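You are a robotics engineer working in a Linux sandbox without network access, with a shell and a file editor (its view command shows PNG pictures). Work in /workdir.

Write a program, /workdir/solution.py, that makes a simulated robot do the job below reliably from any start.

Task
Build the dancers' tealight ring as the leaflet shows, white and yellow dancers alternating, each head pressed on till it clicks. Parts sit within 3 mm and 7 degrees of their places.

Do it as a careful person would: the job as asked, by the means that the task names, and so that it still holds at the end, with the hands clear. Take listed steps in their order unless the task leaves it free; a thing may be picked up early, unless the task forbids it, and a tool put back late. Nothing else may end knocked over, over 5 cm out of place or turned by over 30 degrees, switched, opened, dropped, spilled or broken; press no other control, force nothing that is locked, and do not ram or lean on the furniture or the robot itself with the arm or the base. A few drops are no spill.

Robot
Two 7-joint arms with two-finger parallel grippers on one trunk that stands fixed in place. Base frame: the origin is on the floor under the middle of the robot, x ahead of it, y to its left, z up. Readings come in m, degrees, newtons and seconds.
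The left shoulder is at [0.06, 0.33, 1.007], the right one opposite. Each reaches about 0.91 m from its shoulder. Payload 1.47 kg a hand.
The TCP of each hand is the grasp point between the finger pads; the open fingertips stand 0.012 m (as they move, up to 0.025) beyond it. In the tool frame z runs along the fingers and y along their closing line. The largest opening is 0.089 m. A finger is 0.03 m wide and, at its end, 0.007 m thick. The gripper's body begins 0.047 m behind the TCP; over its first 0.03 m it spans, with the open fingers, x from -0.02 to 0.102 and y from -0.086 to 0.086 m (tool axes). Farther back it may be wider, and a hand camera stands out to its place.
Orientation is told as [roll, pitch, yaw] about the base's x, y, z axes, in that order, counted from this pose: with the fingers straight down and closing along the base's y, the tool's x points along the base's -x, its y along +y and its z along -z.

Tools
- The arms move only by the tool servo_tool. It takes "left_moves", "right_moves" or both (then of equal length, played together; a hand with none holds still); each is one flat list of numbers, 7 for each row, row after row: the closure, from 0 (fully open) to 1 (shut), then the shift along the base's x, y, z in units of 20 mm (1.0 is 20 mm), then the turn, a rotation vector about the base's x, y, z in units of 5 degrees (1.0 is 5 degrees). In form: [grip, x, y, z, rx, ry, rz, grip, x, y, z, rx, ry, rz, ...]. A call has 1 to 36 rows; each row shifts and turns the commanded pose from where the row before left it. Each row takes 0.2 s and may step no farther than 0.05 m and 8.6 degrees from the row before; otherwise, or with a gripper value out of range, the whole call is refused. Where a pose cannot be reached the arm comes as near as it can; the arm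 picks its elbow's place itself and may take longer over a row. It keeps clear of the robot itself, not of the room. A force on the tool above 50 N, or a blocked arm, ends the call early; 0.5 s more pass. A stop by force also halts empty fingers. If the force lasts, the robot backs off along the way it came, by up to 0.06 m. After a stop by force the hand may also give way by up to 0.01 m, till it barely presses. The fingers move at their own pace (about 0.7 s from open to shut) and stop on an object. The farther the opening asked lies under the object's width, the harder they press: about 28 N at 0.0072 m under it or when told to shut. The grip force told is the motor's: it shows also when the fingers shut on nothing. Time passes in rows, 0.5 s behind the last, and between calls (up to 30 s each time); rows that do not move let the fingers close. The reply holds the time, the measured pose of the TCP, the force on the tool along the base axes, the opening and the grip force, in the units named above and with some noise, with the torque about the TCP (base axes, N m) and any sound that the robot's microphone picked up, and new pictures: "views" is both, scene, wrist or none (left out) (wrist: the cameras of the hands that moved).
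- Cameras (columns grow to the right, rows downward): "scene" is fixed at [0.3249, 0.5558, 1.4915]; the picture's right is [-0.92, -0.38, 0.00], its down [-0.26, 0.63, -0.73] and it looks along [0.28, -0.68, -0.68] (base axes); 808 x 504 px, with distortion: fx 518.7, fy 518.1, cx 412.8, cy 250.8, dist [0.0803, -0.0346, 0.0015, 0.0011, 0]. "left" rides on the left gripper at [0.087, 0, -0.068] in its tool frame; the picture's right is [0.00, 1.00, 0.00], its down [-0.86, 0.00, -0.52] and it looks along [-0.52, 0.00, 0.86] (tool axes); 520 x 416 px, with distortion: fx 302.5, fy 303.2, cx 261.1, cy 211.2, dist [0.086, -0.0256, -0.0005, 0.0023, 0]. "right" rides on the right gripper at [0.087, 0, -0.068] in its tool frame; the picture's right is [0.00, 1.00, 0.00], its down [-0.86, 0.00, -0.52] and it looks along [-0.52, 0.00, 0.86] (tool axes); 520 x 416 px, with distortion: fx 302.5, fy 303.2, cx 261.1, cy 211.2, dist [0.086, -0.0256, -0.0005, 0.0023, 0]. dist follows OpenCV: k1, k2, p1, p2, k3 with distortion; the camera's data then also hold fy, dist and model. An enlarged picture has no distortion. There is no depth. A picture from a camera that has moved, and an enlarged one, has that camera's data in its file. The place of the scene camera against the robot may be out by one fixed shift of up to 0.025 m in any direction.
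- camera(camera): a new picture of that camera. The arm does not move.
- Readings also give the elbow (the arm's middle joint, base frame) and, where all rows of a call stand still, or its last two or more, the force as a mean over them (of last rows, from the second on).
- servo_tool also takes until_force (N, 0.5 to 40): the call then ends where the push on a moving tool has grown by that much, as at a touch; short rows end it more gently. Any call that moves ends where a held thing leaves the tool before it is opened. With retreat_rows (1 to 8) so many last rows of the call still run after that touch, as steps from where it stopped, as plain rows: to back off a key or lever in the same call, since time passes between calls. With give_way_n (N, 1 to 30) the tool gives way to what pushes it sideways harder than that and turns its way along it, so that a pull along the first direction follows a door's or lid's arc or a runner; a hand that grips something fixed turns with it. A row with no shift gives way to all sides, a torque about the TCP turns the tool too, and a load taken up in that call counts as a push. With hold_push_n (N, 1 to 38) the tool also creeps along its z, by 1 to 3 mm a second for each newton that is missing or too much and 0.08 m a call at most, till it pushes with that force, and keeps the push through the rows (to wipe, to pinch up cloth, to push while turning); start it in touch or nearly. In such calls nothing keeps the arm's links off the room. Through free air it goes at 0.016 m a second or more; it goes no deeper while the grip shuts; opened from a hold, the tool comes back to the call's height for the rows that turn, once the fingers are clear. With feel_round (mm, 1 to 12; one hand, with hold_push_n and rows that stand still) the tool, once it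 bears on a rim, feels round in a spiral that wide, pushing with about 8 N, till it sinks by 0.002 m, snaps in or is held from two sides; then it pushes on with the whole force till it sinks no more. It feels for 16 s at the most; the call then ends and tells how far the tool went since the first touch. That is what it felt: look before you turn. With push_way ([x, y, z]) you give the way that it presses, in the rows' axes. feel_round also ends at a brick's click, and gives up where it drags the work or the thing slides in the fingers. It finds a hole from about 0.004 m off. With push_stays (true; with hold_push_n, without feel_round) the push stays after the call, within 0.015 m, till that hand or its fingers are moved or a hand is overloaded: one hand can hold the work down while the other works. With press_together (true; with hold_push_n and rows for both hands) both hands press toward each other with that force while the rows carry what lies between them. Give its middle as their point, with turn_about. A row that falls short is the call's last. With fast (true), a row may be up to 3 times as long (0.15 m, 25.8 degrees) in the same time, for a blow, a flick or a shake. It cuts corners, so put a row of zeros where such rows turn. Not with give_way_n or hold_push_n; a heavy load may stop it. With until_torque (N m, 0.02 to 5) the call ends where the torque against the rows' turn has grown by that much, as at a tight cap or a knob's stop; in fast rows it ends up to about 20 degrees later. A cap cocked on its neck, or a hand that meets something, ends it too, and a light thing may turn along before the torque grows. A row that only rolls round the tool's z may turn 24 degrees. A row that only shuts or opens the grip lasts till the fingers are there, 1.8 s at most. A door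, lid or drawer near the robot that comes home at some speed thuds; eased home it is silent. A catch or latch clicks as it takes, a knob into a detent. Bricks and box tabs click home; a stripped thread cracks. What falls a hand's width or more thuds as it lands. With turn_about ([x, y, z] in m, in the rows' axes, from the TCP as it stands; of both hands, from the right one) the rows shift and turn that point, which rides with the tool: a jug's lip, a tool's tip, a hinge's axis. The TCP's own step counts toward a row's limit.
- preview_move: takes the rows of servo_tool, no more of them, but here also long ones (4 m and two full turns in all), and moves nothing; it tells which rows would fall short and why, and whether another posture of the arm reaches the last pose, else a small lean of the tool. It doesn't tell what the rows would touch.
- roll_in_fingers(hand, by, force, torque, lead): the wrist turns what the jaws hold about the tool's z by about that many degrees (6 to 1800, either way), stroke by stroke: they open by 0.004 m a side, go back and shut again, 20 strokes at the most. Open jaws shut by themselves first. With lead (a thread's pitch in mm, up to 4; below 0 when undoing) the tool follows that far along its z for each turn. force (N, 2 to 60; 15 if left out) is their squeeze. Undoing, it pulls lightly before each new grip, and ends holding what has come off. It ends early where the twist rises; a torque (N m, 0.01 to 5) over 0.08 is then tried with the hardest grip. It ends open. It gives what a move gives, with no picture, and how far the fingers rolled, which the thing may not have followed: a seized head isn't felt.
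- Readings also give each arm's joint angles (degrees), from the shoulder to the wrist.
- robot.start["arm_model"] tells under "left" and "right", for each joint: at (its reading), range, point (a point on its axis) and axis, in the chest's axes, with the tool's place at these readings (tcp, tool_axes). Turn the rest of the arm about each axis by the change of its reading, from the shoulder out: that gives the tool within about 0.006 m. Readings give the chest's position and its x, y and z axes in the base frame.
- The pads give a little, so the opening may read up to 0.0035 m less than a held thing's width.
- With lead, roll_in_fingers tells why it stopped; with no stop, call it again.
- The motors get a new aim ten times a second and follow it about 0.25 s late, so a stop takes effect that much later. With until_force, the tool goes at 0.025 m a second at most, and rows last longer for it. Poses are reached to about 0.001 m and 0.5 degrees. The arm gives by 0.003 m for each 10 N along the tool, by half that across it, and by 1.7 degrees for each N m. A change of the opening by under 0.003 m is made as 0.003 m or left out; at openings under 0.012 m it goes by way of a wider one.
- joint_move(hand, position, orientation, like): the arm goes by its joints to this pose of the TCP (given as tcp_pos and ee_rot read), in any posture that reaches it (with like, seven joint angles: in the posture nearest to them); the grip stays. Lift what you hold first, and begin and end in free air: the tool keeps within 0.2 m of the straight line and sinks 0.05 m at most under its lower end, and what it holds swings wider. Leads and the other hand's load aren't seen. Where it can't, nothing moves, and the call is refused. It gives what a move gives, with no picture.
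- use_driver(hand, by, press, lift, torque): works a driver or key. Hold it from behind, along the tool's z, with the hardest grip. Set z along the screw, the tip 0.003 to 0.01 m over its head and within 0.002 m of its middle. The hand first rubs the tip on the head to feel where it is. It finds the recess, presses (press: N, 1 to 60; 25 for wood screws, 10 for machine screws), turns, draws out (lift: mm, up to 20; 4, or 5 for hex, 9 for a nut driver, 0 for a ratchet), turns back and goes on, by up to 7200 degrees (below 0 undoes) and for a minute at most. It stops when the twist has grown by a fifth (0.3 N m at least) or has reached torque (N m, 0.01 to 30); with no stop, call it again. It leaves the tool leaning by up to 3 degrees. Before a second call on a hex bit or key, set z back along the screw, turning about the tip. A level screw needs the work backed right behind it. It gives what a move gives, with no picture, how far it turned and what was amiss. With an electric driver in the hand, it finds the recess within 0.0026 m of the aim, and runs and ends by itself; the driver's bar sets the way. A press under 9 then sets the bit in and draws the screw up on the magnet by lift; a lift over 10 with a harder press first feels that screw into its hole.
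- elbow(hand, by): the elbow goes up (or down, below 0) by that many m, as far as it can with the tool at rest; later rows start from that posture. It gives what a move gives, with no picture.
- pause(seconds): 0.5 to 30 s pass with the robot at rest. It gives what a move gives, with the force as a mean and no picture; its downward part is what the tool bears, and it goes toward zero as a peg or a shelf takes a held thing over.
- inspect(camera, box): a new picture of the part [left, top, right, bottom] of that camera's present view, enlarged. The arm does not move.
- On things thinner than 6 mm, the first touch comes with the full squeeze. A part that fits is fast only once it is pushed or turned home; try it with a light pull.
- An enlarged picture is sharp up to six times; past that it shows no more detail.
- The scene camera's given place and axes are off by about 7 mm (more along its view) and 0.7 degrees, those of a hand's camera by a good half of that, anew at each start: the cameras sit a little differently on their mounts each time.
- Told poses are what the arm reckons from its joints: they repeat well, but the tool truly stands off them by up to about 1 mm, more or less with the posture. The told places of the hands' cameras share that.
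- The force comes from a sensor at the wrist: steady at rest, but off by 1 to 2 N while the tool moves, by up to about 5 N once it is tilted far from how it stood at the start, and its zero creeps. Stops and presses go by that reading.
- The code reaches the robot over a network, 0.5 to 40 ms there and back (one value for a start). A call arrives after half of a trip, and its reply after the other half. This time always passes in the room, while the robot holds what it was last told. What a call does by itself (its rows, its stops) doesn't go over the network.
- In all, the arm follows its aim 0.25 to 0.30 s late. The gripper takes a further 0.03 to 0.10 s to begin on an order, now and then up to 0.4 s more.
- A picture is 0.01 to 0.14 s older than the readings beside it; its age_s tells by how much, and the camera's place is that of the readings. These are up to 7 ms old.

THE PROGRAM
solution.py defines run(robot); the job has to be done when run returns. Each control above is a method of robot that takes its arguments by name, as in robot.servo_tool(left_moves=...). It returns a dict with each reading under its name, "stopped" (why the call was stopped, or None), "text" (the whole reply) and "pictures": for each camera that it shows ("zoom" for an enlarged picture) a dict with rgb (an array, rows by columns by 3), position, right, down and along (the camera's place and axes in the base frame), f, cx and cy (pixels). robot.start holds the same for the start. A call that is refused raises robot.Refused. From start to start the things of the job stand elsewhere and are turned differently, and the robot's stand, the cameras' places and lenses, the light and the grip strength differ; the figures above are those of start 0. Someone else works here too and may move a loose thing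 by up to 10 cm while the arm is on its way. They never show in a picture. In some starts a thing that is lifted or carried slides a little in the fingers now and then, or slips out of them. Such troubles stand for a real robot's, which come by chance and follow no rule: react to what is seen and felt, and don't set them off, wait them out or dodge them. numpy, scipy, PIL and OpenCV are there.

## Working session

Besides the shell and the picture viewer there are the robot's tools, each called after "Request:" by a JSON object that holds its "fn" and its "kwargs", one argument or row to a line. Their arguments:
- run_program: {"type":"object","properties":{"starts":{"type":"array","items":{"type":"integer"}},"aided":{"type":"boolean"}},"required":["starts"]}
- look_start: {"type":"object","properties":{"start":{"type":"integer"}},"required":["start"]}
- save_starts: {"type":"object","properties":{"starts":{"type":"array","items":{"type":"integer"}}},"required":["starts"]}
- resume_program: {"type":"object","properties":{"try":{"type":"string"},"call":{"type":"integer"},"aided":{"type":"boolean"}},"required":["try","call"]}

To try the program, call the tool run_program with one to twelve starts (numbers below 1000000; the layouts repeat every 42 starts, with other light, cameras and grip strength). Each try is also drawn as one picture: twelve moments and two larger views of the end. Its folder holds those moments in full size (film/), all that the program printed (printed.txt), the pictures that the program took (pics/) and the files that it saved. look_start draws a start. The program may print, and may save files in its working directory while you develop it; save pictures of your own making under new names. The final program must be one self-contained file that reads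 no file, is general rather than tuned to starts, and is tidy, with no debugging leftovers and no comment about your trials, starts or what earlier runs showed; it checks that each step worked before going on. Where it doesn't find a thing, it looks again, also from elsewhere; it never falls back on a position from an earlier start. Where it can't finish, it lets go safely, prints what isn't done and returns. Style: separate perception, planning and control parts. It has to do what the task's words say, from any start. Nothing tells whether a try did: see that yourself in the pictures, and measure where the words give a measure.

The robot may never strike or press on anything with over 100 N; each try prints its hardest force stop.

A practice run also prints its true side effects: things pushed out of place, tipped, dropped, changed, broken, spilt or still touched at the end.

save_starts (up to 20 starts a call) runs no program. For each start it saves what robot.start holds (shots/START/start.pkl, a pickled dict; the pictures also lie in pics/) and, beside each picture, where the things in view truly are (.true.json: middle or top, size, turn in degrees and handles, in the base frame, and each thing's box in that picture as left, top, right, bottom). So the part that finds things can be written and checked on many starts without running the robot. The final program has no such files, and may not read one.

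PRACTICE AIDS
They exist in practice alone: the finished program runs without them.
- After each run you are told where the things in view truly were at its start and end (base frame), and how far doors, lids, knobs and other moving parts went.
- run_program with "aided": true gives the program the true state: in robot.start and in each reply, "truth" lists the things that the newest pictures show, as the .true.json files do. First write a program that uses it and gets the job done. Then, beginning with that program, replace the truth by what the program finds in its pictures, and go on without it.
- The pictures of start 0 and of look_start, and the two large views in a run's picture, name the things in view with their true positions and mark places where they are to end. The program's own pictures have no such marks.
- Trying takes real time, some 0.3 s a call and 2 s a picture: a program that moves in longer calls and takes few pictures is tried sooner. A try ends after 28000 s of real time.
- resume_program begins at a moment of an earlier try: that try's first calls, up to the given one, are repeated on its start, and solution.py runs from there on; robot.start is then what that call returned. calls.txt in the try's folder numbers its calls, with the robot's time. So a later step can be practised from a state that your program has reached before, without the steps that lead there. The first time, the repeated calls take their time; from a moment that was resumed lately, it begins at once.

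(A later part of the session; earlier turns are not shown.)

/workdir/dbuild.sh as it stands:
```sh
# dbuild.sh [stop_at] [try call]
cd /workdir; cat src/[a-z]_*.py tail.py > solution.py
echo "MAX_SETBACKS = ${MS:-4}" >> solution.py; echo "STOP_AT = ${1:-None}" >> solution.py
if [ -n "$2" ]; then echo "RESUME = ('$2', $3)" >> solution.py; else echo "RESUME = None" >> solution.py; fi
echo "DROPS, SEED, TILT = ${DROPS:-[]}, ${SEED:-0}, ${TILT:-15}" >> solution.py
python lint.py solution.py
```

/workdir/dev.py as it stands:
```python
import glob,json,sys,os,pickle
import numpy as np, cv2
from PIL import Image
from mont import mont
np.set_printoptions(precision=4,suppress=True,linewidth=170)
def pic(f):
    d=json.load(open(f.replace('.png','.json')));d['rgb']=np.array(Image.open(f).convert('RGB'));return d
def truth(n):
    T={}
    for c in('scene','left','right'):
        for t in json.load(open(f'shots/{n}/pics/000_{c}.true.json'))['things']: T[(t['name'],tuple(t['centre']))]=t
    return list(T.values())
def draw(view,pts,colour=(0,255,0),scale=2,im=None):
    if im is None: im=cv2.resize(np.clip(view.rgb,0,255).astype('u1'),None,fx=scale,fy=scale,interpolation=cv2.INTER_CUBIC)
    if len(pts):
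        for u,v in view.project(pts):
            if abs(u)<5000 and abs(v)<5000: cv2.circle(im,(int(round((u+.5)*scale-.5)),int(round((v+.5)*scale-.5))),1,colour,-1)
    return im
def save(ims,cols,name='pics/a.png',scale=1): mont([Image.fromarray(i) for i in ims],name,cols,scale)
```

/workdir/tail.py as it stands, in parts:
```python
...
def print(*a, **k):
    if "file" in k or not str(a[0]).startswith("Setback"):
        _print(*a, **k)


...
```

Request:
{"fn": "run_program", "kwargs": {
  "starts": [30,31,32,33,34,35,36,37,38,39,40,41]
}}

```text
start 30: the program ran to its end; ended at 696 s after 542 calls; force stops 0; side effects: none; picture: runs/041_start30/film.png
truly, at the start (base frame, m): slotted disc middle [0.578, 0.1, 0.749], turned -89.0 degrees; dancer middle [0.464, 0.362, 0.791], turned -90.0 degrees; dancer middle [0.534, 0.362, 0.791], turned -90.0 degrees; dancer middle [0.604, 0.363, 0.791], turned -90.0 degrees; dancer middle [0.605, 0.273, 0.791], turned -90.0 degrees; dancer middle [0.535, 0.272, 0.791], turned -90.0 degrees; dancer middle [0.465, 0.272, 0.791], turned -90.0 degrees; brass holder middle [0.412, -0.196, 0.752], turned -143.0 degrees; battery tealight middle [0.501, -0.374, 0.763], turned 13.0 degrees; clear tube shade middle [0.637, -0.156, 0.785], turned -90.0 degrees; bead head middle [0.394, -0.111, 0.749], turned -99.0 degrees; bead head middle [0.402, -0.056, 0.749], turned -19.0 degrees; bead head middle [0.662, -0.299, 0.749], turned 0.0 degrees; bead head middle [0.732, -0.185, 0.749], turned -128.0 degrees; bead head middle [0.537, -0.156, 0.757], turned -90.0 degrees; bead head middle [0.729, -0.267, 0.749], turned -41.0 degrees
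truly, at the end (base frame, m): slotted disc middle [0.578, 0.1, 0.749], turned -89.0 degrees; dancer middle [0.639, 0.101, 0.791], turned 91.0 degrees; dancer middle [0.517, 0.099, 0.791], turned 91.0 degrees; dancer middle [0.549, 0.046, 0.791], turned 151.0 degrees; dancer middle [0.61, 0.048, 0.791], turned 31.0 degrees; dancer middle [0.547, 0.153, 0.791], turned 31.0 degrees; dancer middle [0.608, 0.154, 0.791], turned -29.0 degrees; brass holder middle [0.578, 0.101, 0.76], turned -125.0 degrees; battery tealight middle [0.578, 0.101, 0.775], turned 55.0 degrees; clear tube shade middle [0.579, 0.101, 0.795], turned -66.0 degrees; bead head middle [0.639, 0.101, 0.834], turned -67.0 degrees; bead head middle [0.549, 0.046, 0.834], turned 6.0 degrees; bead head middle [0.547, 0.153, 0.834], turned 68.0 degrees; bead head middle [0.608, 0.154, 0.834], turned -110.0 degrees; bead head middle [0.61, 0.048, 0.834], turned -13.0 degrees; bead head middle [0.517, 0.099, 0.834], turned -13.0 degrees
The ring is built.

start 31: the program ran to its end; ended at 637 s after 495 calls; force stops 0; side effects: none; picture: runs/041_start31/film.png
truly, at the start (base frame, m): slotted disc middle [0.502, 0.014, 0.749], turned -93.0 degrees; dancer middle [0.435, 0.319, 0.791], turned -79.0 degrees; dancer middle [0.504, 0.333, 0.791], turned -79.0 degrees; dancer middle [0.572, 0.347, 0.791], turned -79.0 degrees; dancer middle [0.59, 0.259, 0.791], turned -79.0 degrees; dancer middle [0.521, 0.245, 0.791], turned -79.0 degrees; dancer middle [0.453, 0.231, 0.791], turned -79.0 degrees; brass holder middle [0.355, -0.031, 0.752], turned -104.0 degrees; battery tealight middle [0.433, -0.395, 0.763], turned 90.0 degrees; clear tube shade middle [0.343, -0.152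, 0.777], turned 38.0 degrees; bead head middle [0.514, -0.448, 0.749], turned -104.0 degrees; bead head middle [0.324, -0.247, 0.749], turned -17.0 degrees; bead head middle [0.363, -0.286, 0.749], turned -83.0 degrees; bead head middle [0.637, -0.299, 0.749], turned -41.0 degrees; bead head middle [0.47, -0.23, 0.757], turned -90.0 degrees; bead head middle [0.628, -0.173, 0.749], turned 143.0 degrees
truly, at the end (base frame, m): slotted disc middle [0.502, 0.014, 0.749], turned -93.0 degrees; dancer middle [0.564, 0.01, 0.791], turned -93.0 degrees; dancer middle [0.536, 0.065, 0.791], turned -33.0 degrees; dancer middle [0.469, -0.037, 0.791], turned -33.0 degrees; dancer middle [0.53, -0.041, 0.791], turned 26.0 degrees; dancer middle [0.475, 0.068, 0.791], turned 27.0 degrees; dancer middle [0.442, 0.017, 0.791], turned -93.0 degrees; brass holder middle [0.502, 0.014, 0.76], turned -110.0 degrees; battery tealight middle [0.502, 0.013, 0.775], turned 135.0 degrees; clear tube shade middle [0.503, 0.014, 0.795], turned 49.0 degrees; bead head middle [0.475, 0.068, 0.834], turned -1.0 degrees; bead head middle [0.469, -0.037, 0.834], turned 55.0 degrees; bead head middle [0.564, 0.01, 0.834], turned -72.0 degrees; bead head middle [0.536, 0.065, 0.834], turned 18.0 degrees; bead head middle [0.53, -0.041, 0.834], turned -77.0 degrees; bead head middle [0.442, 0.017, 0.834], turned 6.0 degrees
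The ring is built.

start 32: the program ran to its end; ended at 524 s after 408 calls; force stops 0; side effects: none; picture: runs/041_start32/film.png
truly, at the start (base frame, m): slotted disc middle [0.581, 0.102, 0.749], turned -93.0 degrees; dancer middle [0.465, 0.424, 0.791], turned -94.0 degrees; dancer middle [0.535, 0.42, 0.791], turned -94.0 degrees; dancer middle [0.605, 0.415, 0.791], turned -94.0 degrees; dancer middle [0.599, 0.325, 0.791], turned -94.0 degrees; dancer middle [0.529, 0.33, 0.791], turned -94.0 degrees; dancer middle [0.459, 0.335, 0.791], turned -94.0 degrees; brass holder middle [0.612, -0.065, 0.76], turned -100.0 degrees; battery tealight middle [0.65, -0.227, 0.77], turned 18.0 degrees; clear tube shade middle [0.489, -0.218, 0.783], turned -67.0 degrees; bead head middle [0.559, -0.281, 0.749], turned -140.0 degrees; bead head middle [0.397, -0.002, 0.749], turned 25.0 degrees; bead head middle [0.415, -0.112, 0.749], turned -143.0 degrees; bead head middle [0.382, 0.109, 0.749], turned -103.0 degrees; bead head middle [0.547, -0.117, 0.757], turned -100.0 degrees; bead head middle [0.39, -0.208, 0.749], turned -67.0 degrees
truly, at the end (base frame, m): slotted disc middle [0.581, 0.102, 0.749], turned -93.0 degrees; dancer middle [0.642, 0.099, 0.791], turned 87.0 degrees; dancer middle [0.614, 0.153, 0.791], turned 147.0 degrees; dancer middle [0.548, 0.051, 0.791], turned 147.0 degrees; dancer middle [0.609, 0.047, 0.791], turned -153.0 degrees; dancer middle [0.554, 0.156, 0.791], turned -153.0 degrees; dancer middle [0.52, 0.105, 0.791], turned 87.0 degrees; brass holder middle [0.582, 0.102, 0.76], turned -87.0 degrees; battery tealight middle [0.582, 0.102, 0.775], turned 50.0 degrees; clear tube shade middle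 [0.581, 0.103, 0.795], turned -105.0 degrees; bead head middle [0.642, 0.099, 0.834], turned -122.0 degrees; bead head middle [0.397, -0.002, 0.749], turned 25.0 degrees; bead head middle [0.548, 0.051, 0.834], turned -119.0 degrees; bead head middle [0.554, 0.156, 0.834], turned -108.0 degrees; bead head middle [0.547, -0.117, 0.757], turned -100.0 degrees; bead head middle [0.39, -0.208, 0.749], turned -67.0 degrees
Setback: there is no free way for the arm.
Setback: there is no free way for the arm.
Setback: there is no free way for the arm.
Setback: there is no free way for the arm.
Setback: there is no free way for the arm.
Setback: there is no free way for the arm.
Setback: there is no free way for the arm.
Setback: there is no free way for the arm.
Setback: there is no free way for the arm.
Setback: there is no free way for the arm.
Setback: there is no free way for the arm.
Setback: there is no free way for the arm.
Setback: there is no free way for the arm.
Setback: there is no free way for the arm.
Setback: there is no free way for the arm.
Setback: there is no free way for the arm.
Not done: 3 x head still to be fitted.

start 33: the program ran to its end; ended at 719 s after 563 calls; force stops 0; side effects: none; picture: runs/041_start33/film.png
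truly, at the start (base frame, m): slotted disc middle [0.59, -0.042, 0.749], turned -98.0 degrees; dancer middle [0.535, 0.272, 0.791], turned -81.0 degrees; dancer middle [0.604, 0.283, 0.791], turned -81.0 degrees; dancer middle [0.673, 0.294, 0.791], turned -81.0 degrees; dancer middle [0.687, 0.205, 0.791], turned -81.0 degrees; dancer middle [0.618, 0.194, 0.791], turned -81.0 degrees; dancer middle [0.549, 0.183, 0.791], turned -81.0 degrees; brass holder middle [0.625, -0.218, 0.76], turned -90.0 degrees; battery tealight middle [0.451, -0.408, 0.763], turned 62.0 degrees; clear tube shade middle [0.67, -0.28, 0.785], turned -90.0 degrees; bead head middle [0.614, -0.365, 0.757], turned 18.0 degrees; bead head middle [0.588, -0.421, 0.749], turned -177.0 degrees; bead head middle [0.809, -0.312, 0.749], turned -44.0 degrees; bead head middle [0.442, -0.212, 0.749], turned 96.0 degrees; bead head middle [0.57, -0.28, 0.757], turned -90.0 degrees; bead head middle [0.746, -0.356, 0.749], turned 1.0 degrees
truly, at the end (base frame, m): slotted disc middle [0.572, -0.035, 0.749], turned -97.0 degrees; dancer middle [0.609, 0.013, 0.791], turned -37.0 degrees; dancer middle [0.535, -0.085, 0.791], turned -37.0 degrees; dancer middle [0.512, -0.028, 0.791], turned -97.0 degrees; dancer middle [0.633, -0.042, 0.791], turned -97.0 degrees; dancer middle [0.596, -0.092, 0.791], turned 23.0 degrees; dancer middle [0.548, 0.021, 0.791], turned 23.0 degrees; brass holder middle [0.572, -0.035, 0.76], turned -35.0 degrees; battery tealight middle [0.573, -0.035, 0.775], turned 87.0 degrees; clear tube shade middle [0.572, -0.034, 0.795], turned -74.0 degrees; bead head middle [0.535, -0.085, 0.834], turned 52.0 degrees; bead head middle [0.512, -0.028, 0.834], turned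 -128.0 degrees; bead head middle [0.609, 0.013, 0.834], turned 20.0 degrees; bead head middle [0.633, -0.042, 0.834], turned 88.0 degrees; bead head middle [0.596, -0.092, 0.834], turned -68.0 degrees; bead head middle [0.548, 0.021, 0.834], turned 6.0 degrees
Setback: the yellow dancer slipped out of the fingers.
The ring is built.

start 34: the program ran to its end; ended at 663 s after 528 calls; force stops 0; side effects: none; picture: runs/041_start34/film.png
truly, at the start (base frame, m): slotted disc middle [0.523, 0.09, 0.749], turned -76.0 degrees; dancer middle [0.439, 0.365, 0.791], turned -80.0 degrees; dancer middle [0.508, 0.377, 0.791], turned -80.0 degrees; dancer middle [0.577, 0.388, 0.791], turned -80.0 degrees; dancer middle [0.592, 0.3, 0.791], turned -80.0 degrees; dancer middle [0.523, 0.288, 0.791], turned -80.0 degrees; dancer middle [0.454, 0.276, 0.791], turned -80.0 degrees; brass holder middle [0.355, 0.145, 0.752], turned -28.0 degrees; battery tealight middle [0.361, -0.089, 0.763], turned -16.0 degrees; clear tube shade middle [0.579, -0.154, 0.785], turned -85.0 degrees; bead head middle [0.542, -0.332, 0.749], turned 116.0 degrees; bead head middle [0.342, -0.027, 0.749], turned -36.0 degrees; bead head middle [0.368, -0.213, 0.749], turned -19.0 degrees; bead head middle [0.484, -0.392, 0.749], turned 163.0 degrees; bead head middle [0.48, -0.164, 0.757], turned -85.0 degrees; bead head middle [0.372, -0.333, 0.749], turned 120.0 degrees
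truly, at the end (base frame, m): slotted disc middle [0.523, 0.09, 0.749], turned -76.0 degrees; dancer middle [0.583, 0.106, 0.791], turned -76.0 degrees; dancer middle [0.541, 0.149, 0.791], turned -16.0 degrees; dancer middle [0.507, 0.032, 0.791], turned -16.0 degrees; dancer middle [0.566, 0.047, 0.791], turned 44.0 degrees; dancer middle [0.481, 0.134, 0.791], turned 44.0 degrees; dancer middle [0.464, 0.076, 0.791], turned -76.0 degrees; brass holder middle [0.524, 0.09, 0.76], turned -30.0 degrees; battery tealight middle [0.524, 0.09, 0.775], turned -18.0 degrees; clear tube shade middle [0.524, 0.091, 0.795], turned -58.0 degrees; bead head middle [0.507, 0.032, 0.834], turned 175.0 degrees; bead head middle [0.566, 0.047, 0.834], turned 83.0 degrees; bead head middle [0.541, 0.149, 0.834], turned 39.0 degrees; bead head middle [0.583, 0.106, 0.834], turned -154.0 degrees; bead head middle [0.464, 0.076, 0.834], turned -72.0 degrees; bead head middle [0.481, 0.134, 0.834], turned -133.0 degrees
Setback: the head is not where it was.
The ring is built.

start 35: the program ran to its end; ended at 719 s after 541 calls; force stops 0; side effects: none; picture: runs/041_start35/film.png
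truly, at the start (base frame, m): slotted disc middle [0.597, 0.119, 0.749], turned -105.0 degrees; dancer middle [0.537, 0.436, 0.791], turned -101.0 degrees; dancer middle [0.606, 0.423, 0.791], turned -101.0 degrees; dancer middle [0.674, 0.41, 0.791], turned -101.0 degrees; dancer middle [0.658, 0.322, 0.791], turned -101.0 degrees; dancer middle [0.589, 0.335, 0.791], turned -101.0 degrees; dancer middle [0.52, 0.348, 0.791], turned -101.0 degrees; brass holder middle [0.437, -0.01, 0.752], turned 129.0 degrees; battery tealight middle [0.75, -0.278, 0.763], turned -101.0 degrees; clear tube shade middle [0.67, -0.13, 0.785], turned -90.0 degrees; bead head middle [0.428, 0.183, 0.749], turned 49.0 degrees; bead head middle [0.474, -0.106, 0.749], turned 162.0 degrees; bead head middle [0.454, 0.136, 0.749], turned -65.0 degrees; bead head middle [0.587, -0.299, 0.749], turned 127.0 degrees; bead head middle [0.57, -0.13, 0.757], turned -90.0 degrees; bead head middle [0.781, -0.153, 0.749], turned -90.0 degrees
truly, at the end (base frame, m): slotted disc middle [0.547, 0.089, 0.749], turned -104.0 degrees; dancer middle [0.59, 0.133, 0.791], turned 136.0 degrees; dancer middle [0.606, 0.074, 0.791], turned 76.0 degrees; dancer middle [0.564, 0.03, 0.791], turned -164.0 degrees; dancer middle [0.505, 0.046, 0.791], turned 136.0 degrees; dancer middle [0.488, 0.105, 0.791], turned 76.0 degrees; dancer middle [0.531, 0.148, 0.791], turned -164.0 degrees; brass holder middle [0.547, 0.089, 0.76], turned 144.0 degrees; battery tealight middle [0.548, 0.089, 0.775], turned -54.0 degrees; clear tube shade middle [0.547, 0.089, 0.795], turned -61.0 degrees; bead head middle [0.564, 0.03, 0.834], turned -101.0 degrees; bead head middle [0.531, 0.148, 0.834], turned 147.0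 degrees; bead head middle [0.488, 0.105, 0.834], turned -138.0 degrees; bead head middle [0.59, 0.133, 0.834], turned -174.0 degrees; bead head middle [0.505, 0.046, 0.834], turned -87.0 degrees; bead head middle [0.606, 0.074, 0.834], turned -84.0 degrees
Setback: the disc is not where it was.
The ring is built.

start 36: the program ran to its end; ended at 617 s after 502 calls; force stops 0; side effects: none; picture: runs/041_start36/film.png
truly, at the start (base frame, m): slotted disc middle [0.614, -0.079, 0.749], turned -98.0 degrees; dancer middle [0.526, 0.229, 0.791], turned -93.0 degrees; dancer middle [0.596, 0.225, 0.791], turned -93.0 degrees; dancer middle [0.666, 0.221, 0.791], turned -93.0 degrees; dancer middle [0.661, 0.131, 0.791], turned -93.0 degrees; dancer middle [0.591, 0.135, 0.791], turned -93.0 degrees; dancer middle [0.521, 0.139, 0.791], turned -93.0 degrees; brass holder middle [0.653, -0.255, 0.76], turned -94.0 degrees; battery tealight middle [0.446, -0.137, 0.763], turned 102.0 degrees; clear tube shade middle [0.549, -0.501, 0.777], turned -156.0 degrees; bead head middle [0.42, -0.359, 0.749], turned -41.0 degrees; bead head middle [0.435, -0.447, 0.749], turned 42.0 degrees; bead head middle [0.678, -0.451, 0.749], turned 11.0 degrees; bead head middle [0.463, -0.24, 0.749], turned -135.0 degrees; bead head middle [0.595, -0.313, 0.757], turned -94.0 degrees; bead head middle [0.645, -0.489, 0.749], turned -171.0 degrees
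truly, at the end (base frame, m): slotted disc middle [0.57, -0.041, 0.749], turned -98.0 degrees; dancer middle [0.607, 0.007, 0.791], turned -37.0 degrees; dancer middle [0.547, 0.015, 0.791], turned 23.0 degrees; dancer middle [0.593, -0.098, 0.791], turned 23.0 degrees; dancer middle [0.63, -0.049, 0.791], turned -97.0 degrees; dancer middle [0.509, -0.033, 0.791], turned -97.0 degrees; dancer middle [0.532, -0.089, 0.791], turned -37.0 degrees; brass holder middle [0.57, -0.041, 0.76], turned -86.0 degrees; battery tealight middle [0.571, -0.041, 0.775], turned 103.0 degrees; clear tube shade middle [0.571, -0.041, 0.795], turned -120.0 degrees; bead head middle [0.509, -0.033, 0.834], turned -16.0 degrees; bead head middle [0.607, 0.007, 0.834], turned 96.0 degrees; bead head middle [0.547, 0.015, 0.834], turned -30.0 degrees; bead head middle [0.593, -0.098, 0.834], turned -132.0 degrees; bead head middle [0.532, -0.089, 0.834], turned -62.0 degrees; bead head middle [0.63, -0.049, 0.834], turned -134.0 degrees
The ring is built.

start 37: the program ran to its end; ended at 682 s after 536 calls; force stops 0; side effects: none; picture: runs/041_start37/film.png
truly, at the start (base frame, m): slotted disc middle [0.601, -0.075, 0.749], turned -89.0 degrees; dancer middle [0.502, 0.227, 0.791], turned -89.0 degrees; dancer middle [0.572, 0.228, 0.791], turned -89.0 degrees; dancer middle [0.642, 0.229, 0.791], turned -89.0 degrees; dancer middle [0.644, 0.139, 0.791], turned -89.0 degrees; dancer middle [0.574, 0.138, 0.791], turned -89.0 degrees; dancer middle [0.504, 0.137, 0.791], turned -89.0 degrees; brass holder middle [0.816, -0.335, 0.752], turned -95.0 degrees; battery tealight middle [0.495, -0.505, 0.763], turned -78.0 degrees; clear tube shade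 middle [0.572, -0.543, 0.777], turned 42.0 degrees; bead head middle [0.445, -0.092, 0.749], turned 11.0 degrees; bead head middle [0.454, -0.351, 0.749], turned -20.0 degrees; bead head middle [0.454, -0.397, 0.749], turned -10.0 degrees; bead head middle [0.449, -0.16, 0.749], turned 48.0 degrees; bead head middle [0.57, -0.33, 0.757], turned -90.0 degrees; bead head middle [0.45, -0.303, 0.749], turned 53.0 degrees
truly, at the end (base frame, m): slotted disc middle [0.565, -0.043, 0.749], turned -89.0 degrees; dancer middle [0.626, -0.043, 0.791], turned -89.0 degrees; dancer middle [0.597, -0.096, 0.791], turned 31.0 degrees; dancer middle [0.536, -0.097, 0.791], turned -29.0 degrees; dancer middle [0.504, -0.045, 0.791], turned -89.0 degrees; dancer middle [0.534, 0.009, 0.791], turned 31.0 degrees; dancer middle [0.595, 0.01, 0.791], turned -29.0 degrees; brass holder middle [0.565, -0.043, 0.76], turned 69.0 degrees; battery tealight middle [0.564, -0.043, 0.775], turned -14.0 degrees; clear tube shade middle [0.566, -0.043, 0.795], turned 102.0 degrees; bead head middle [0.504, -0.045, 0.834], turned 144.0 degrees; bead head middle [0.534, 0.009, 0.834], turned 70.0 degrees; bead head middle [0.626, -0.043, 0.834], turned 95.0 degrees; bead head middle [0.595, 0.01, 0.834], turned 81.0 degrees; bead head middle [0.597, -0.096, 0.834], turned -54.0 degrees; bead head middle [0.536, -0.097, 0.834], turned 118.0 degrees
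The ring is built.

start 38: the program ran to its end; ended at 668 s after 504 calls; force stops 0; side effects: none; picture: runs/041_start38/film.png
truly, at the start (base frame, m): slotted disc middle [0.572, 0.089, 0.749], turned -76.0 degrees; dancer middle [0.467, 0.384, 0.791], turned -98.0 degrees; dancer middle [0.537, 0.374, 0.791], turned -98.0 degrees; dancer middle [0.606, 0.365, 0.791], turned -98.0 degrees; dancer middle [0.594, 0.276, 0.791], turned -98.0 degrees; dancer middle [0.524, 0.285, 0.791], turned -98.0 degrees; dancer middle [0.455, 0.295, 0.791], turned -98.0 degrees; brass holder middle [0.575, -0.118, 0.76], turned -90.0 degrees; battery tealight middle [0.66, -0.291, 0.767], turned -118.0 degrees; clear tube shade middle [0.576, -0.347, 0.777], turned 27.0 degrees; bead head middle [0.738, -0.254, 0.749], turned 38.0 degrees; bead head middle [0.384, -0.146, 0.749], turned -58.0 degrees; bead head middle [0.567, -0.27, 0.757], turned -19.0 degrees; bead head middle [0.778, -0.183, 0.749], turned 12.0 degrees; bead head middle [0.52, -0.18, 0.757], turned -90.0 degrees; bead head middle [0.45, -0.321, 0.749], turned -53.0 degrees
truly, at the end (base frame, m): slotted disc middle [0.573, 0.089, 0.749], turned -76.0 degrees; dancer middle [0.632, 0.104, 0.791], turned 104.0 degrees; dancer middle [0.616, 0.046, 0.791], turned -136.0 degrees; dancer middle [0.557, 0.03, 0.791], turned 164.0 degrees; dancer middle [0.514, 0.074, 0.791], turned 104.0 degrees; dancer middle [0.531, 0.133, 0.791], turned -136.0 degrees; dancer middle [0.59, 0.148, 0.791], turned 164.0 degrees; brass holder middle [0.573, 0.089, 0.76], turned -58.0 degrees; battery tealight middle [0.574, 0.089, 0.775], turned -147.0 degrees; clear tube shade middle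 [0.573, 0.09, 0.795], turned 67.0 degrees; bead head middle [0.557, 0.03, 0.834], turned 93.0 degrees; bead head middle [0.514, 0.074, 0.834], turned -60.0 degrees; bead head middle [0.616, 0.046, 0.834], turned -49.0 degrees; bead head middle [0.531, 0.133, 0.834], turned -17.0 degrees; bead head middle [0.59, 0.148, 0.834], turned -48.0 degrees; bead head middle [0.632, 0.104, 0.834], turned -37.0 degrees
The ring is built.

start 39: the program ran to its end; ended at 686 s after 546 calls; force stops 0; side effects: none; picture: runs/041_start39/film.png
truly, at the start (base frame, m): slotted disc middle [0.533, -0.058, 0.749], turned -59.0 degrees; dancer middle [0.463, 0.213, 0.791], turned -84.0 degrees; dancer middle [0.533, 0.221, 0.791], turned -84.0 degrees; dancer middle [0.602, 0.228, 0.791], turned -84.0 degrees; dancer middle [0.612, 0.139, 0.791], turned -84.0 degrees; dancer middle [0.542, 0.131, 0.791], turned -84.0 degrees; dancer middle [0.473, 0.124, 0.791], turned -84.0 degrees; brass holder middle [0.657, -0.428, 0.758], turned 146.0 degrees; battery tealight middle [0.584, -0.381, 0.77], turned -96.0 degrees; clear tube shade middle [0.533, -0.47, 0.777], turned -112.0 degrees; bead head middle [0.407, -0.267, 0.749], turned -121.0 degrees; bead head middle [0.395, -0.046, 0.749], turned -153.0 degrees; bead head middle [0.384, -0.414, 0.749], turned 20.0 degrees; bead head middle [0.393, -0.355, 0.749], turned -46.0 degrees; bead head middle [0.535, -0.314, 0.757], turned -96.0 degrees; bead head middle [0.835, -0.33, 0.749], turned 41.0 degrees
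truly, at the end (base frame, m): slotted disc middle [0.533, -0.058, 0.749], turned -59.0 degrees; dancer middle [0.586, -0.026, 0.791], turned -59.0 degrees; dancer middle [0.481, -0.09, 0.791], turned -59.0 degrees; dancer middle [0.535, -0.119, 0.791], turned 1.0 degrees; dancer middle [0.587, -0.087, 0.791], turned -118.0 degrees; dancer middle [0.48, -0.028, 0.791], turned -119.0 degrees; dancer middle [0.532, 0.003, 0.791], turned 1.0 degrees; brass holder middle [0.534, -0.058, 0.76], turned 107.0 degrees; battery tealight middle [0.534, -0.057, 0.775], turned -85.0 degrees; clear tube shade middle [0.534, -0.057, 0.795], turned -67.0 degrees; bead head middle [0.535, -0.119, 0.834], turned -120.0 degrees; bead head middle [0.587, -0.087, 0.834], turned 59.0 degrees; bead head middle [0.48, -0.028, 0.834], turned 96.0 degrees; bead head middle [0.586, -0.026, 0.834], turned -14.0 degrees; bead head middle [0.481, -0.09, 0.834], turned -102.0 degrees; bead head middle [0.532, 0.003, 0.834], turned -108.0 degrees
Setback: the white dancer slipped out of the fingers.
The ring is built.

start 40: the program ran to its end; ended at 605 s after 498 calls; force stops 0; side effects: none; picture: runs/041_start40/film.png
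truly, at the start (base frame, m): slotted disc middle [0.5, 0.044, 0.749], turned -90.0 degrees; dancer middle [0.417, 0.311, 0.791], turned -85.0 degrees; dancer middle [0.486, 0.317, 0.791], turned -85.0 degrees; dancer middle [0.556, 0.323, 0.791], turned -85.0 degrees; dancer middle [0.564, 0.233, 0.791], turned -85.0 degrees; dancer middle [0.494, 0.227, 0.791], turned -85.0 degrees; dancer middle [0.424, 0.222, 0.791], turned -85.0 degrees; brass holder middle [0.349, -0.129, 0.752], turned 43.0 degrees; battery tealight middle [0.643, -0.218, 0.763], turned 23.0 degrees; clear tube shade middle [0.57, -0.23, 0.785], turned -90.0 degrees; bead head middle [0.342, -0.191, 0.749], turned 127.0 degrees; bead head middle [0.362, -0.313, 0.749], turned -125.0 degrees; bead head middle [0.646, -0.291, 0.749], turned -8.0 degrees; bead head middle [0.34, -0.244, 0.749], turned -128.0 degrees; bead head middle [0.47, -0.23, 0.757], turned -90.0 degrees; bead head middle [0.674, -0.334, 0.749], turned 123.0 degrees
truly, at the end (base frame, m): slotted disc middle [0.501, 0.044, 0.749], turned -90.0 degrees; dancer middle [0.562, 0.045, 0.791], turned -90.0 degrees; dancer middle [0.44, 0.044, 0.791], turned -89.0 degrees; dancer middle [0.471, -0.009, 0.791], turned -30.0 degrees; dancer middle [0.532, -0.008, 0.791], turned 30.0 degrees; dancer middle [0.47, 0.097, 0.791], turned 30.0 degrees; dancer middle [0.531, 0.097, 0.791], turned -30.0 degrees; brass holder middle [0.501, 0.045, 0.76], turned 47.0 degrees; battery tealight middle [0.501, 0.045, 0.775], turned 72.0 degrees; clear tube shade middle [0.502, 0.045, 0.795], turned -51.0 degrees; bead head middle [0.532, -0.008, 0.834], turned 130.0 degrees; bead head middle [0.562, 0.045, 0.834], turned -93.0 degrees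; bead head middle [0.44, 0.044, 0.834], turned 20.0 degrees; bead head middle [0.47, 0.097, 0.834], turned -98.0 degrees; bead head middle [0.531, 0.097, 0.834], turned -27.0 degrees; bead head middle [0.471, -0.009, 0.834], turned -146.0 degrees
The ring is built.

start 41: the program ran to its end; ended at 684 s after 540 calls; force stops 0; side effects: none; picture: runs/041_start41/film.png
truly, at the start (base frame, m): slotted disc middle [0.495, 0.037, 0.749], turned -89.0 degrees; dancer middle [0.436, 0.319, 0.791], turned -87.0 degrees; dancer middle [0.506, 0.323, 0.791], turned -87.0 degrees; dancer middle [0.576, 0.327, 0.791], turned -87.0 degrees; dancer middle [0.581, 0.237, 0.791], turned -87.0 degrees; dancer middle [0.511, 0.233, 0.791], turned -87.0 degrees; dancer middle [0.441, 0.229, 0.791], turned -87.0 degrees; brass holder middle [0.525, -0.168, 0.76], turned -90.0 degrees; battery tealight middle [0.69, -0.26, 0.763], turned 73.0 degrees; clear tube shade middle [0.313, -0.226, 0.777], turned 162.0 degrees; bead head middle [0.377, -0.199, 0.749], turned 121.0 degrees; bead head middle [0.575, -0.359, 0.749], turned 20.0 degrees; bead head middle [0.552, -0.314, 0.757], turned -43.0 degrees; bead head middle [0.492, -0.396, 0.749], turned -152.0 degrees; bead head middle [0.47, -0.23, 0.757], turned -90.0 degrees; bead head middle [0.383, -0.388, 0.749], turned -156.0 degrees
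truly, at the end (base frame, m): slotted disc middle [0.495, 0.037, 0.749], turned -89.0 degrees; dancer middle [0.556, 0.038, 0.791], turned -89.0 degrees; dancer middle [0.434, 0.036, 0.791], turned -89.0 degrees; dancer middle [0.466, -0.016, 0.791], turned -29.0 degrees; dancer middle [0.527, -0.015, 0.791], turned 31.0 degrees; dancer middle [0.464, 0.089, 0.791], turned 31.0 degrees; dancer middle [0.525, 0.091, 0.791], turned -29.0 degrees; brass holder middle [0.495, 0.037, 0.76], turned -72.0 degrees; battery tealight middle [0.496, 0.038, 0.775], turned 99.0 degrees; clear tube shade middle [0.495, 0.038, 0.795], turned -173.0 degrees; bead head middle [0.434, 0.036, 0.834], turned -178.0 degrees; bead head middle [0.464, 0.089, 0.834], turned 131.0 degrees; bead head middle [0.527, -0.015, 0.834], turned -3.0 degrees; bead head middle [0.525, 0.091, 0.834], turned -105.0 degrees; bead head middle [0.466, -0.016, 0.834], turned -39.0 degrees; bead head middle [0.556, 0.038, 0.834], turned -114.0 degrees
Setback: the white dancer slipped out of the fingers.
The ring is built.
```

```bash
cd /workdir; cp solution.py solution_041.py; tail -22 runs/041_start32/calls.txt | cut -c1-330; ls runs/041_start32
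```

```text
387 490.8 s servo_tool
388 492.3 s servo_tool
389 494.1 s joint_move
390 494.1 s inspect
391 496.1 s joint_move
392 496.1 s inspect
393 498.3 s servo_tool
394 500.1 s joint_move
395 502.9 s joint_move
396 502.9 s inspect
397 504.5 s servo_tool
398 504.5 s inspect
399 505.5 s servo_tool
400 506.9 s servo_tool
401 508.3 s servo_tool
402 509.8 s servo_tool
403 511.6 s servo_tool
404 511.6 s inspect
405 518.8 s servo_tool
406 520.0 s servo_tool
407 521.8 s servo_tool
408 524.4 s joint_move
calls.txt
film
film.png
pics
printed.txt
solution.py
```

View /workdir/runs/041_start32/film.png

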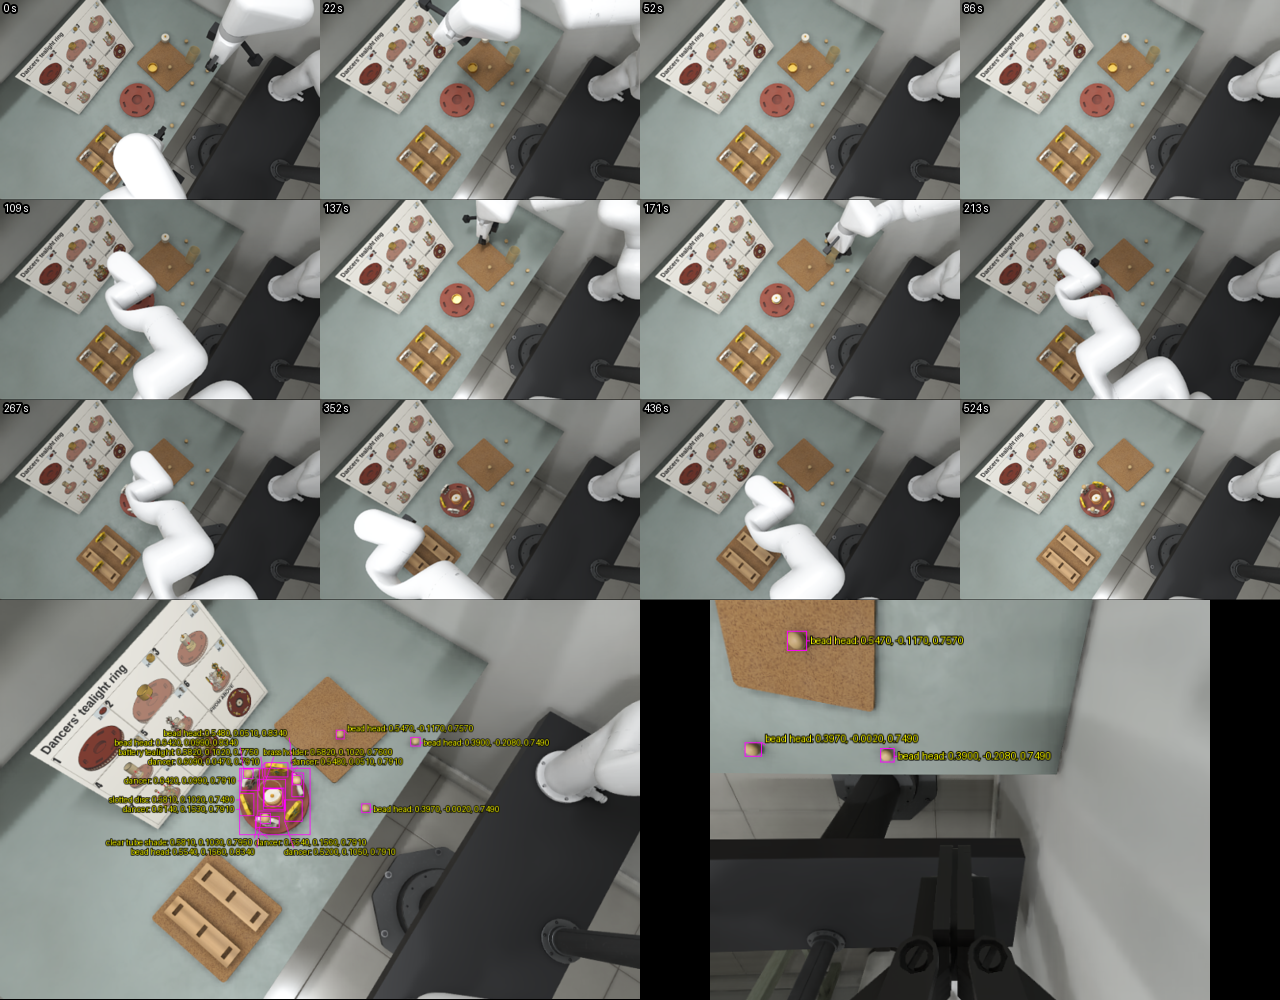

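```bash
cd /workdir && MS=2 bash dbuild.sh
```

```text
(no output)
```

Request:
{"fn": "run_program", "kwargs": {
  "starts": [32]
}}

```text
start 32: the program ran to its end; ended at 642 s after 501 calls; force stops 0; side effects: none; picture: runs/042_start32/film.png
truly, at the start (base frame, m): slotted disc middle [0.581, 0.102, 0.749], turned -93.0 degrees; dancer middle [0.465, 0.424, 0.791], turned -94.0 degrees; dancer middle [0.535, 0.42, 0.791], turned -94.0 degrees; dancer middle [0.605, 0.415, 0.791], turned -94.0 degrees; dancer middle [0.599, 0.325, 0.791], turned -94.0 degrees; dancer middle [0.529, 0.33, 0.791], turned -94.0 degrees; dancer middle [0.459, 0.335, 0.791], turned -94.0 degrees; brass holder middle [0.612, -0.065, 0.76], turned -100.0 degrees; battery tealight middle [0.65, -0.227, 0.77], turned 18.0 degrees; clear tube shade middle [0.489, -0.218, 0.783], turned -67.0 degrees; bead head middle [0.559, -0.281, 0.749], turned -140.0 degrees; bead head middle [0.397, -0.002, 0.749], turned 25.0 degrees; bead head middle [0.415, -0.112, 0.749], turned -143.0 degrees; bead head middle [0.382, 0.109, 0.749], turned -103.0 degrees; bead head middle [0.547, -0.117, 0.757], turned -100.0 degrees; bead head middle [0.39, -0.208, 0.749], turned -67.0 degrees
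truly, at the end (base frame, m): slotted disc middle [0.581, 0.102, 0.749], turned -93.0 degrees; dancer middle [0.643, 0.099, 0.791], turned 87.0 degrees; dancer middle [0.615, 0.153, 0.791], turned 147.0 degrees; dancer middle [0.548, 0.05, 0.791], turned 147.0 degrees; dancer middle [0.61, 0.048, 0.791], turned -153.0 degrees; dancer middle [0.554, 0.157, 0.791], turned -153.0 degrees; dancer middle [0.521, 0.105, 0.791], turned 87.0 degrees; brass holder middle [0.582, 0.102, 0.76], turned -86.0 degrees; battery tealight middle [0.581, 0.102, 0.775], turned 60.0 degrees; clear tube shade middle [0.582, 0.103, 0.795], turned -104.0 degrees; bead head middle [0.643, 0.099, 0.834], turned -130.0 degrees; bead head middle [0.521, 0.105, 0.834], turned 57.0 degrees; bead head middle [0.61, 0.048, 0.834], turned -158.0 degrees; bead head middle [0.548, 0.05, 0.834], turned -106.0 degrees; bead head middle [0.615, 0.153, 0.834], turned -87.0 degrees; bead head middle [0.554, 0.157, 0.834], turned -52.0 degrees
The ring is built.
filled 15 calls 501 clock 642.3 real 692
```

```bash
cd /workdir && cat > solution.py <<'E'
import pickle
def run(robot):
    s = {k: v for k, v in robot.start.items() if k != "pictures"}
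    pickle.dump(s, open("stuck.pkl", "wb"))
    for k, v in s.items():
        if k.startswith(("left", "right")) and any(w in k for w in ("tcp", "rot", "joint", "width", "elbow")):
            print(k, v)
E
cat runs/041_start32/pics/404*.json | head -c 900; echo; cat dv.py | head -70
```

```text
from dev import *
import time
exec(''.join(open(f).read() for f in sorted(glob.glob('/workdir/src/[a-z]_*.py'))))
def view_of(f,eye,opening=WIDEST):
    p=pic(f);told=Pose(p['position'],Rotation.from_matrix(np.array([p['right'],p['down'],p['along']]).T).as_matrix())
    return View(p,eye,told@CAMERA.inverse(),opening)
def overlay(v,things,scale=2,colour=(0,255,0)):
    im=draw(v,[],scale=scale)
    for t in things:
        P=t.pose.to_world(t.shape.edges(t.pose.to_local(v.pose.pos))[0]);P=P[v.pose.to_local(P)[:,2]>.02];draw(v,P,colour,scale,im)
    return im
SH={'slotted disc':DISC,'dancer':WHITE,'brass holder':HOLDER,'battery tealight':TEALIGHT,'clear tube shade':TUBE,'bead head':HEAD}
def true_thing(t):
    s=SH[t['name']];R=turn(UP,t['yaw']+(30 if s is DISC else 0));c=np.array(t['centre'])
    return Thing(s,Pose(at_height(c,t['foot_top_z'][0] if t['tilt']<45 else c[2]-.0095),R))
_SHAPES = {s.name: s for s in (DISC, LEAFLET, HOLDER, TEALIGHT, TUBE, HEAD, WHITE, YELLOW)}
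def up(t): return None if t is None else Thing(_SHAPES[t[0]], Pose(t[1], t[2]), t[3])
class Run:
    def __init__(s,name):
        s.dir='/workdir/runs/'+name;s.d=pickle.load(open(s.dir+'/rec.pkl','rb'));s.looks={l['n']:l for l in s.d['looks']}
        s.files=sorted((f for f in glob.glob(s.dir+'/pics/*.png') if not os.path.basename(f).startswith('000_')),key=lambda f:int(os.path.basename(f).split('_')[0]));s.files=s.files[len(s.files)-len(s.looks):]
    def eye(s,hand,n=None):
        st=s.looks[n or max(s.looks)]['state'];p,r,t,b=st['eyes'][hand=='right'];e=Eye();e.mount=Pose(p,r);e.table_tint=t;return e
    def view(s,n,eye=None):
        l=s.looks[n];f=[s.files[sorted(s.looks).index(n)]]
        return View(pic(f[0]),eye or s.eye(l['hand']),Pose(*l['tool']),l['opening'])
    def tagged(s,tag,hand=None): return [n for n,l in s.looks.items() if l['tag']==tag and hand in(None,l['hand'])]
    def scene(s,n):
        d=s.looks[n]['state'];sc=Scene.__new__(Scene);sc.table=Table.__new__(Table);vars(sc.table).update(s.d['table']);sc.table.inland=depths(sc.table.top)
        sc.leaflet,sc.disc,sc.loose=up(d['leaflet']),up(d['disc']),[up(t) for t in d['loose']];sc.filled=[SEATS[k] for k in d['filled']];return sc
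    def load(s,n):
        l=s.looks[n];h=l['state']['held'][l['hand']=='right'];t=up(h[0]);return Thing(t.shape,Pose(*l['tool'])@t.pose)
    def truth(s,n,name=None): return [t for t in s.looks[n]['truth'] if name in(None,t['name'])]
class FakeRobot:
    def __init__(s,start): s.start=start
def job_at(R,n,state=None):
    """A job in the state of look n, arms at home."""
    st=dict(R.d['start']);job=Job(FakeRobot(st));job.scene=R.scene(n)
    for a in job.arms: a.eye=R.eye(a.hand);a.angles=a.home.angles;a.pose=a.home.pose
    job.planner=Planner(job.scene,job.arms);return job
def ap(a): return f"[{np.round(a.tool.pos, 3)} tilt {angle_between(a.tool.axis, -UP):.0f} cam {bearing(a.tool.rot[:, 0]):.0f} c{a.cost:.0f} lean {angle_between(a.part.axis,UP):.0f} z {a.part.pos[2]:.4f}]"
def trs(r): return r and f"{r.arm.hand} grip {np.round(r.grip.tool.pos * 1e3)} w{r.grip.width*1e3:.0f} pitch {np.degrees(np.arcsin(r.grip.tool.rot[2, 0])):.0f} open {r.opening:.3f} {ap(r.pick)} {ap(r.put)}"cat: 'runs/041_start32/pics/404*.json': No such file or directory
```

Request:
{"fn": "resume_program", "kwargs": {
  "try": "041_start32",
  "call": 404
}}

```text
start 32: the program ran to its end; ended at 512 s after 0 calls; force stops 0; side effects: ring head5 is still touched; picture: runs/043_start32/film.png
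truly, at the start (base frame, m): slotted disc middle [0.581, 0.102, 0.749], turned -93.0 degrees; dancer middle [0.465, 0.424, 0.791], turned -94.0 degrees; dancer middle [0.535, 0.42, 0.791], turned -94.0 degrees; dancer middle [0.605, 0.415, 0.791], turned -94.0 degrees; dancer middle [0.599, 0.325, 0.791], turned -94.0 degrees; dancer middle [0.529, 0.33, 0.791], turned -94.0 degrees; dancer middle [0.459, 0.335, 0.791], turned -94.0 degrees; brass holder middle [0.612, -0.065, 0.76], turned -100.0 degrees; battery tealight middle [0.65, -0.227, 0.77], turned 18.0 degrees; clear tube shade middle [0.489, -0.218, 0.783], turned -67.0 degrees; bead head middle [0.559, -0.281, 0.749], turned -140.0 degrees; bead head middle [0.397, -0.002, 0.749], turned 25.0 degrees; bead head middle [0.415, -0.112, 0.749], turned -143.0 degrees; bead head middle [0.382, 0.109, 0.749], turned -103.0 degrees; bead head middle [0.547, -0.117, 0.757], turned -100.0 degrees; bead head middle [0.39, -0.208, 0.749], turned -67.0 degrees
truly, at the end (base frame, m): slotted disc middle [0.581, 0.102, 0.749], turned -93.0 degrees; dancer middle [0.642, 0.099, 0.791], turned 87.0 degrees; dancer middle [0.614, 0.153, 0.791], turned 147.0 degrees; dancer middle [0.548, 0.051, 0.791], turned 147.0 degrees; dancer middle [0.609, 0.047, 0.791], turned -153.0 degrees; dancer middle [0.554, 0.156, 0.791], turned -153.0 degrees; dancer middle [0.52, 0.105, 0.791], turned 87.0 degrees; brass holder middle [0.582, 0.102, 0.76], turned -87.0 degrees; battery tealight middle [0.582, 0.102, 0.775], turned 50.0 degrees; clear tube shade middle [0.581, 0.103, 0.795], turned -105.0 degrees; bead head middle [0.642, 0.099, 0.834], turned -122.0 degrees; bead head middle [0.397, -0.002, 0.749], turned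 25.0 degrees; bead head middle [0.548, 0.051, 0.834], turned -119.0 degrees; bead head middle [0.554, 0.156, 0.834], turned -108.0 degrees; bead head middle [0.547, -0.117, 0.757], turned -100.0 degrees; bead head middle [0.391, -0.209, 0.871], turned -67.0 degrees
left_tcp_pos [0.3901, -0.208, 0.889]
left_ee_rot [-0.4, -0.1, 121.9]
left_gripper_width 0.0187
left_joint angles [56.8, 35.7, 2.5, 80.0, -2.1, 64.4, 1.6]
left_elbow [0.175, 0.15, 1.2139]
right_tcp_pos [0.48, -0.3248, 1.1299]
right_ee_rot [0.1, 0.1, -179.9]
right_gripper_width 0.0
right_joint angles [2.3, -10.2, -1.4, 101.1, -0.3, 88.9, 0.9]
right_elbow [0.0599, -0.3311, 1.3049]
```

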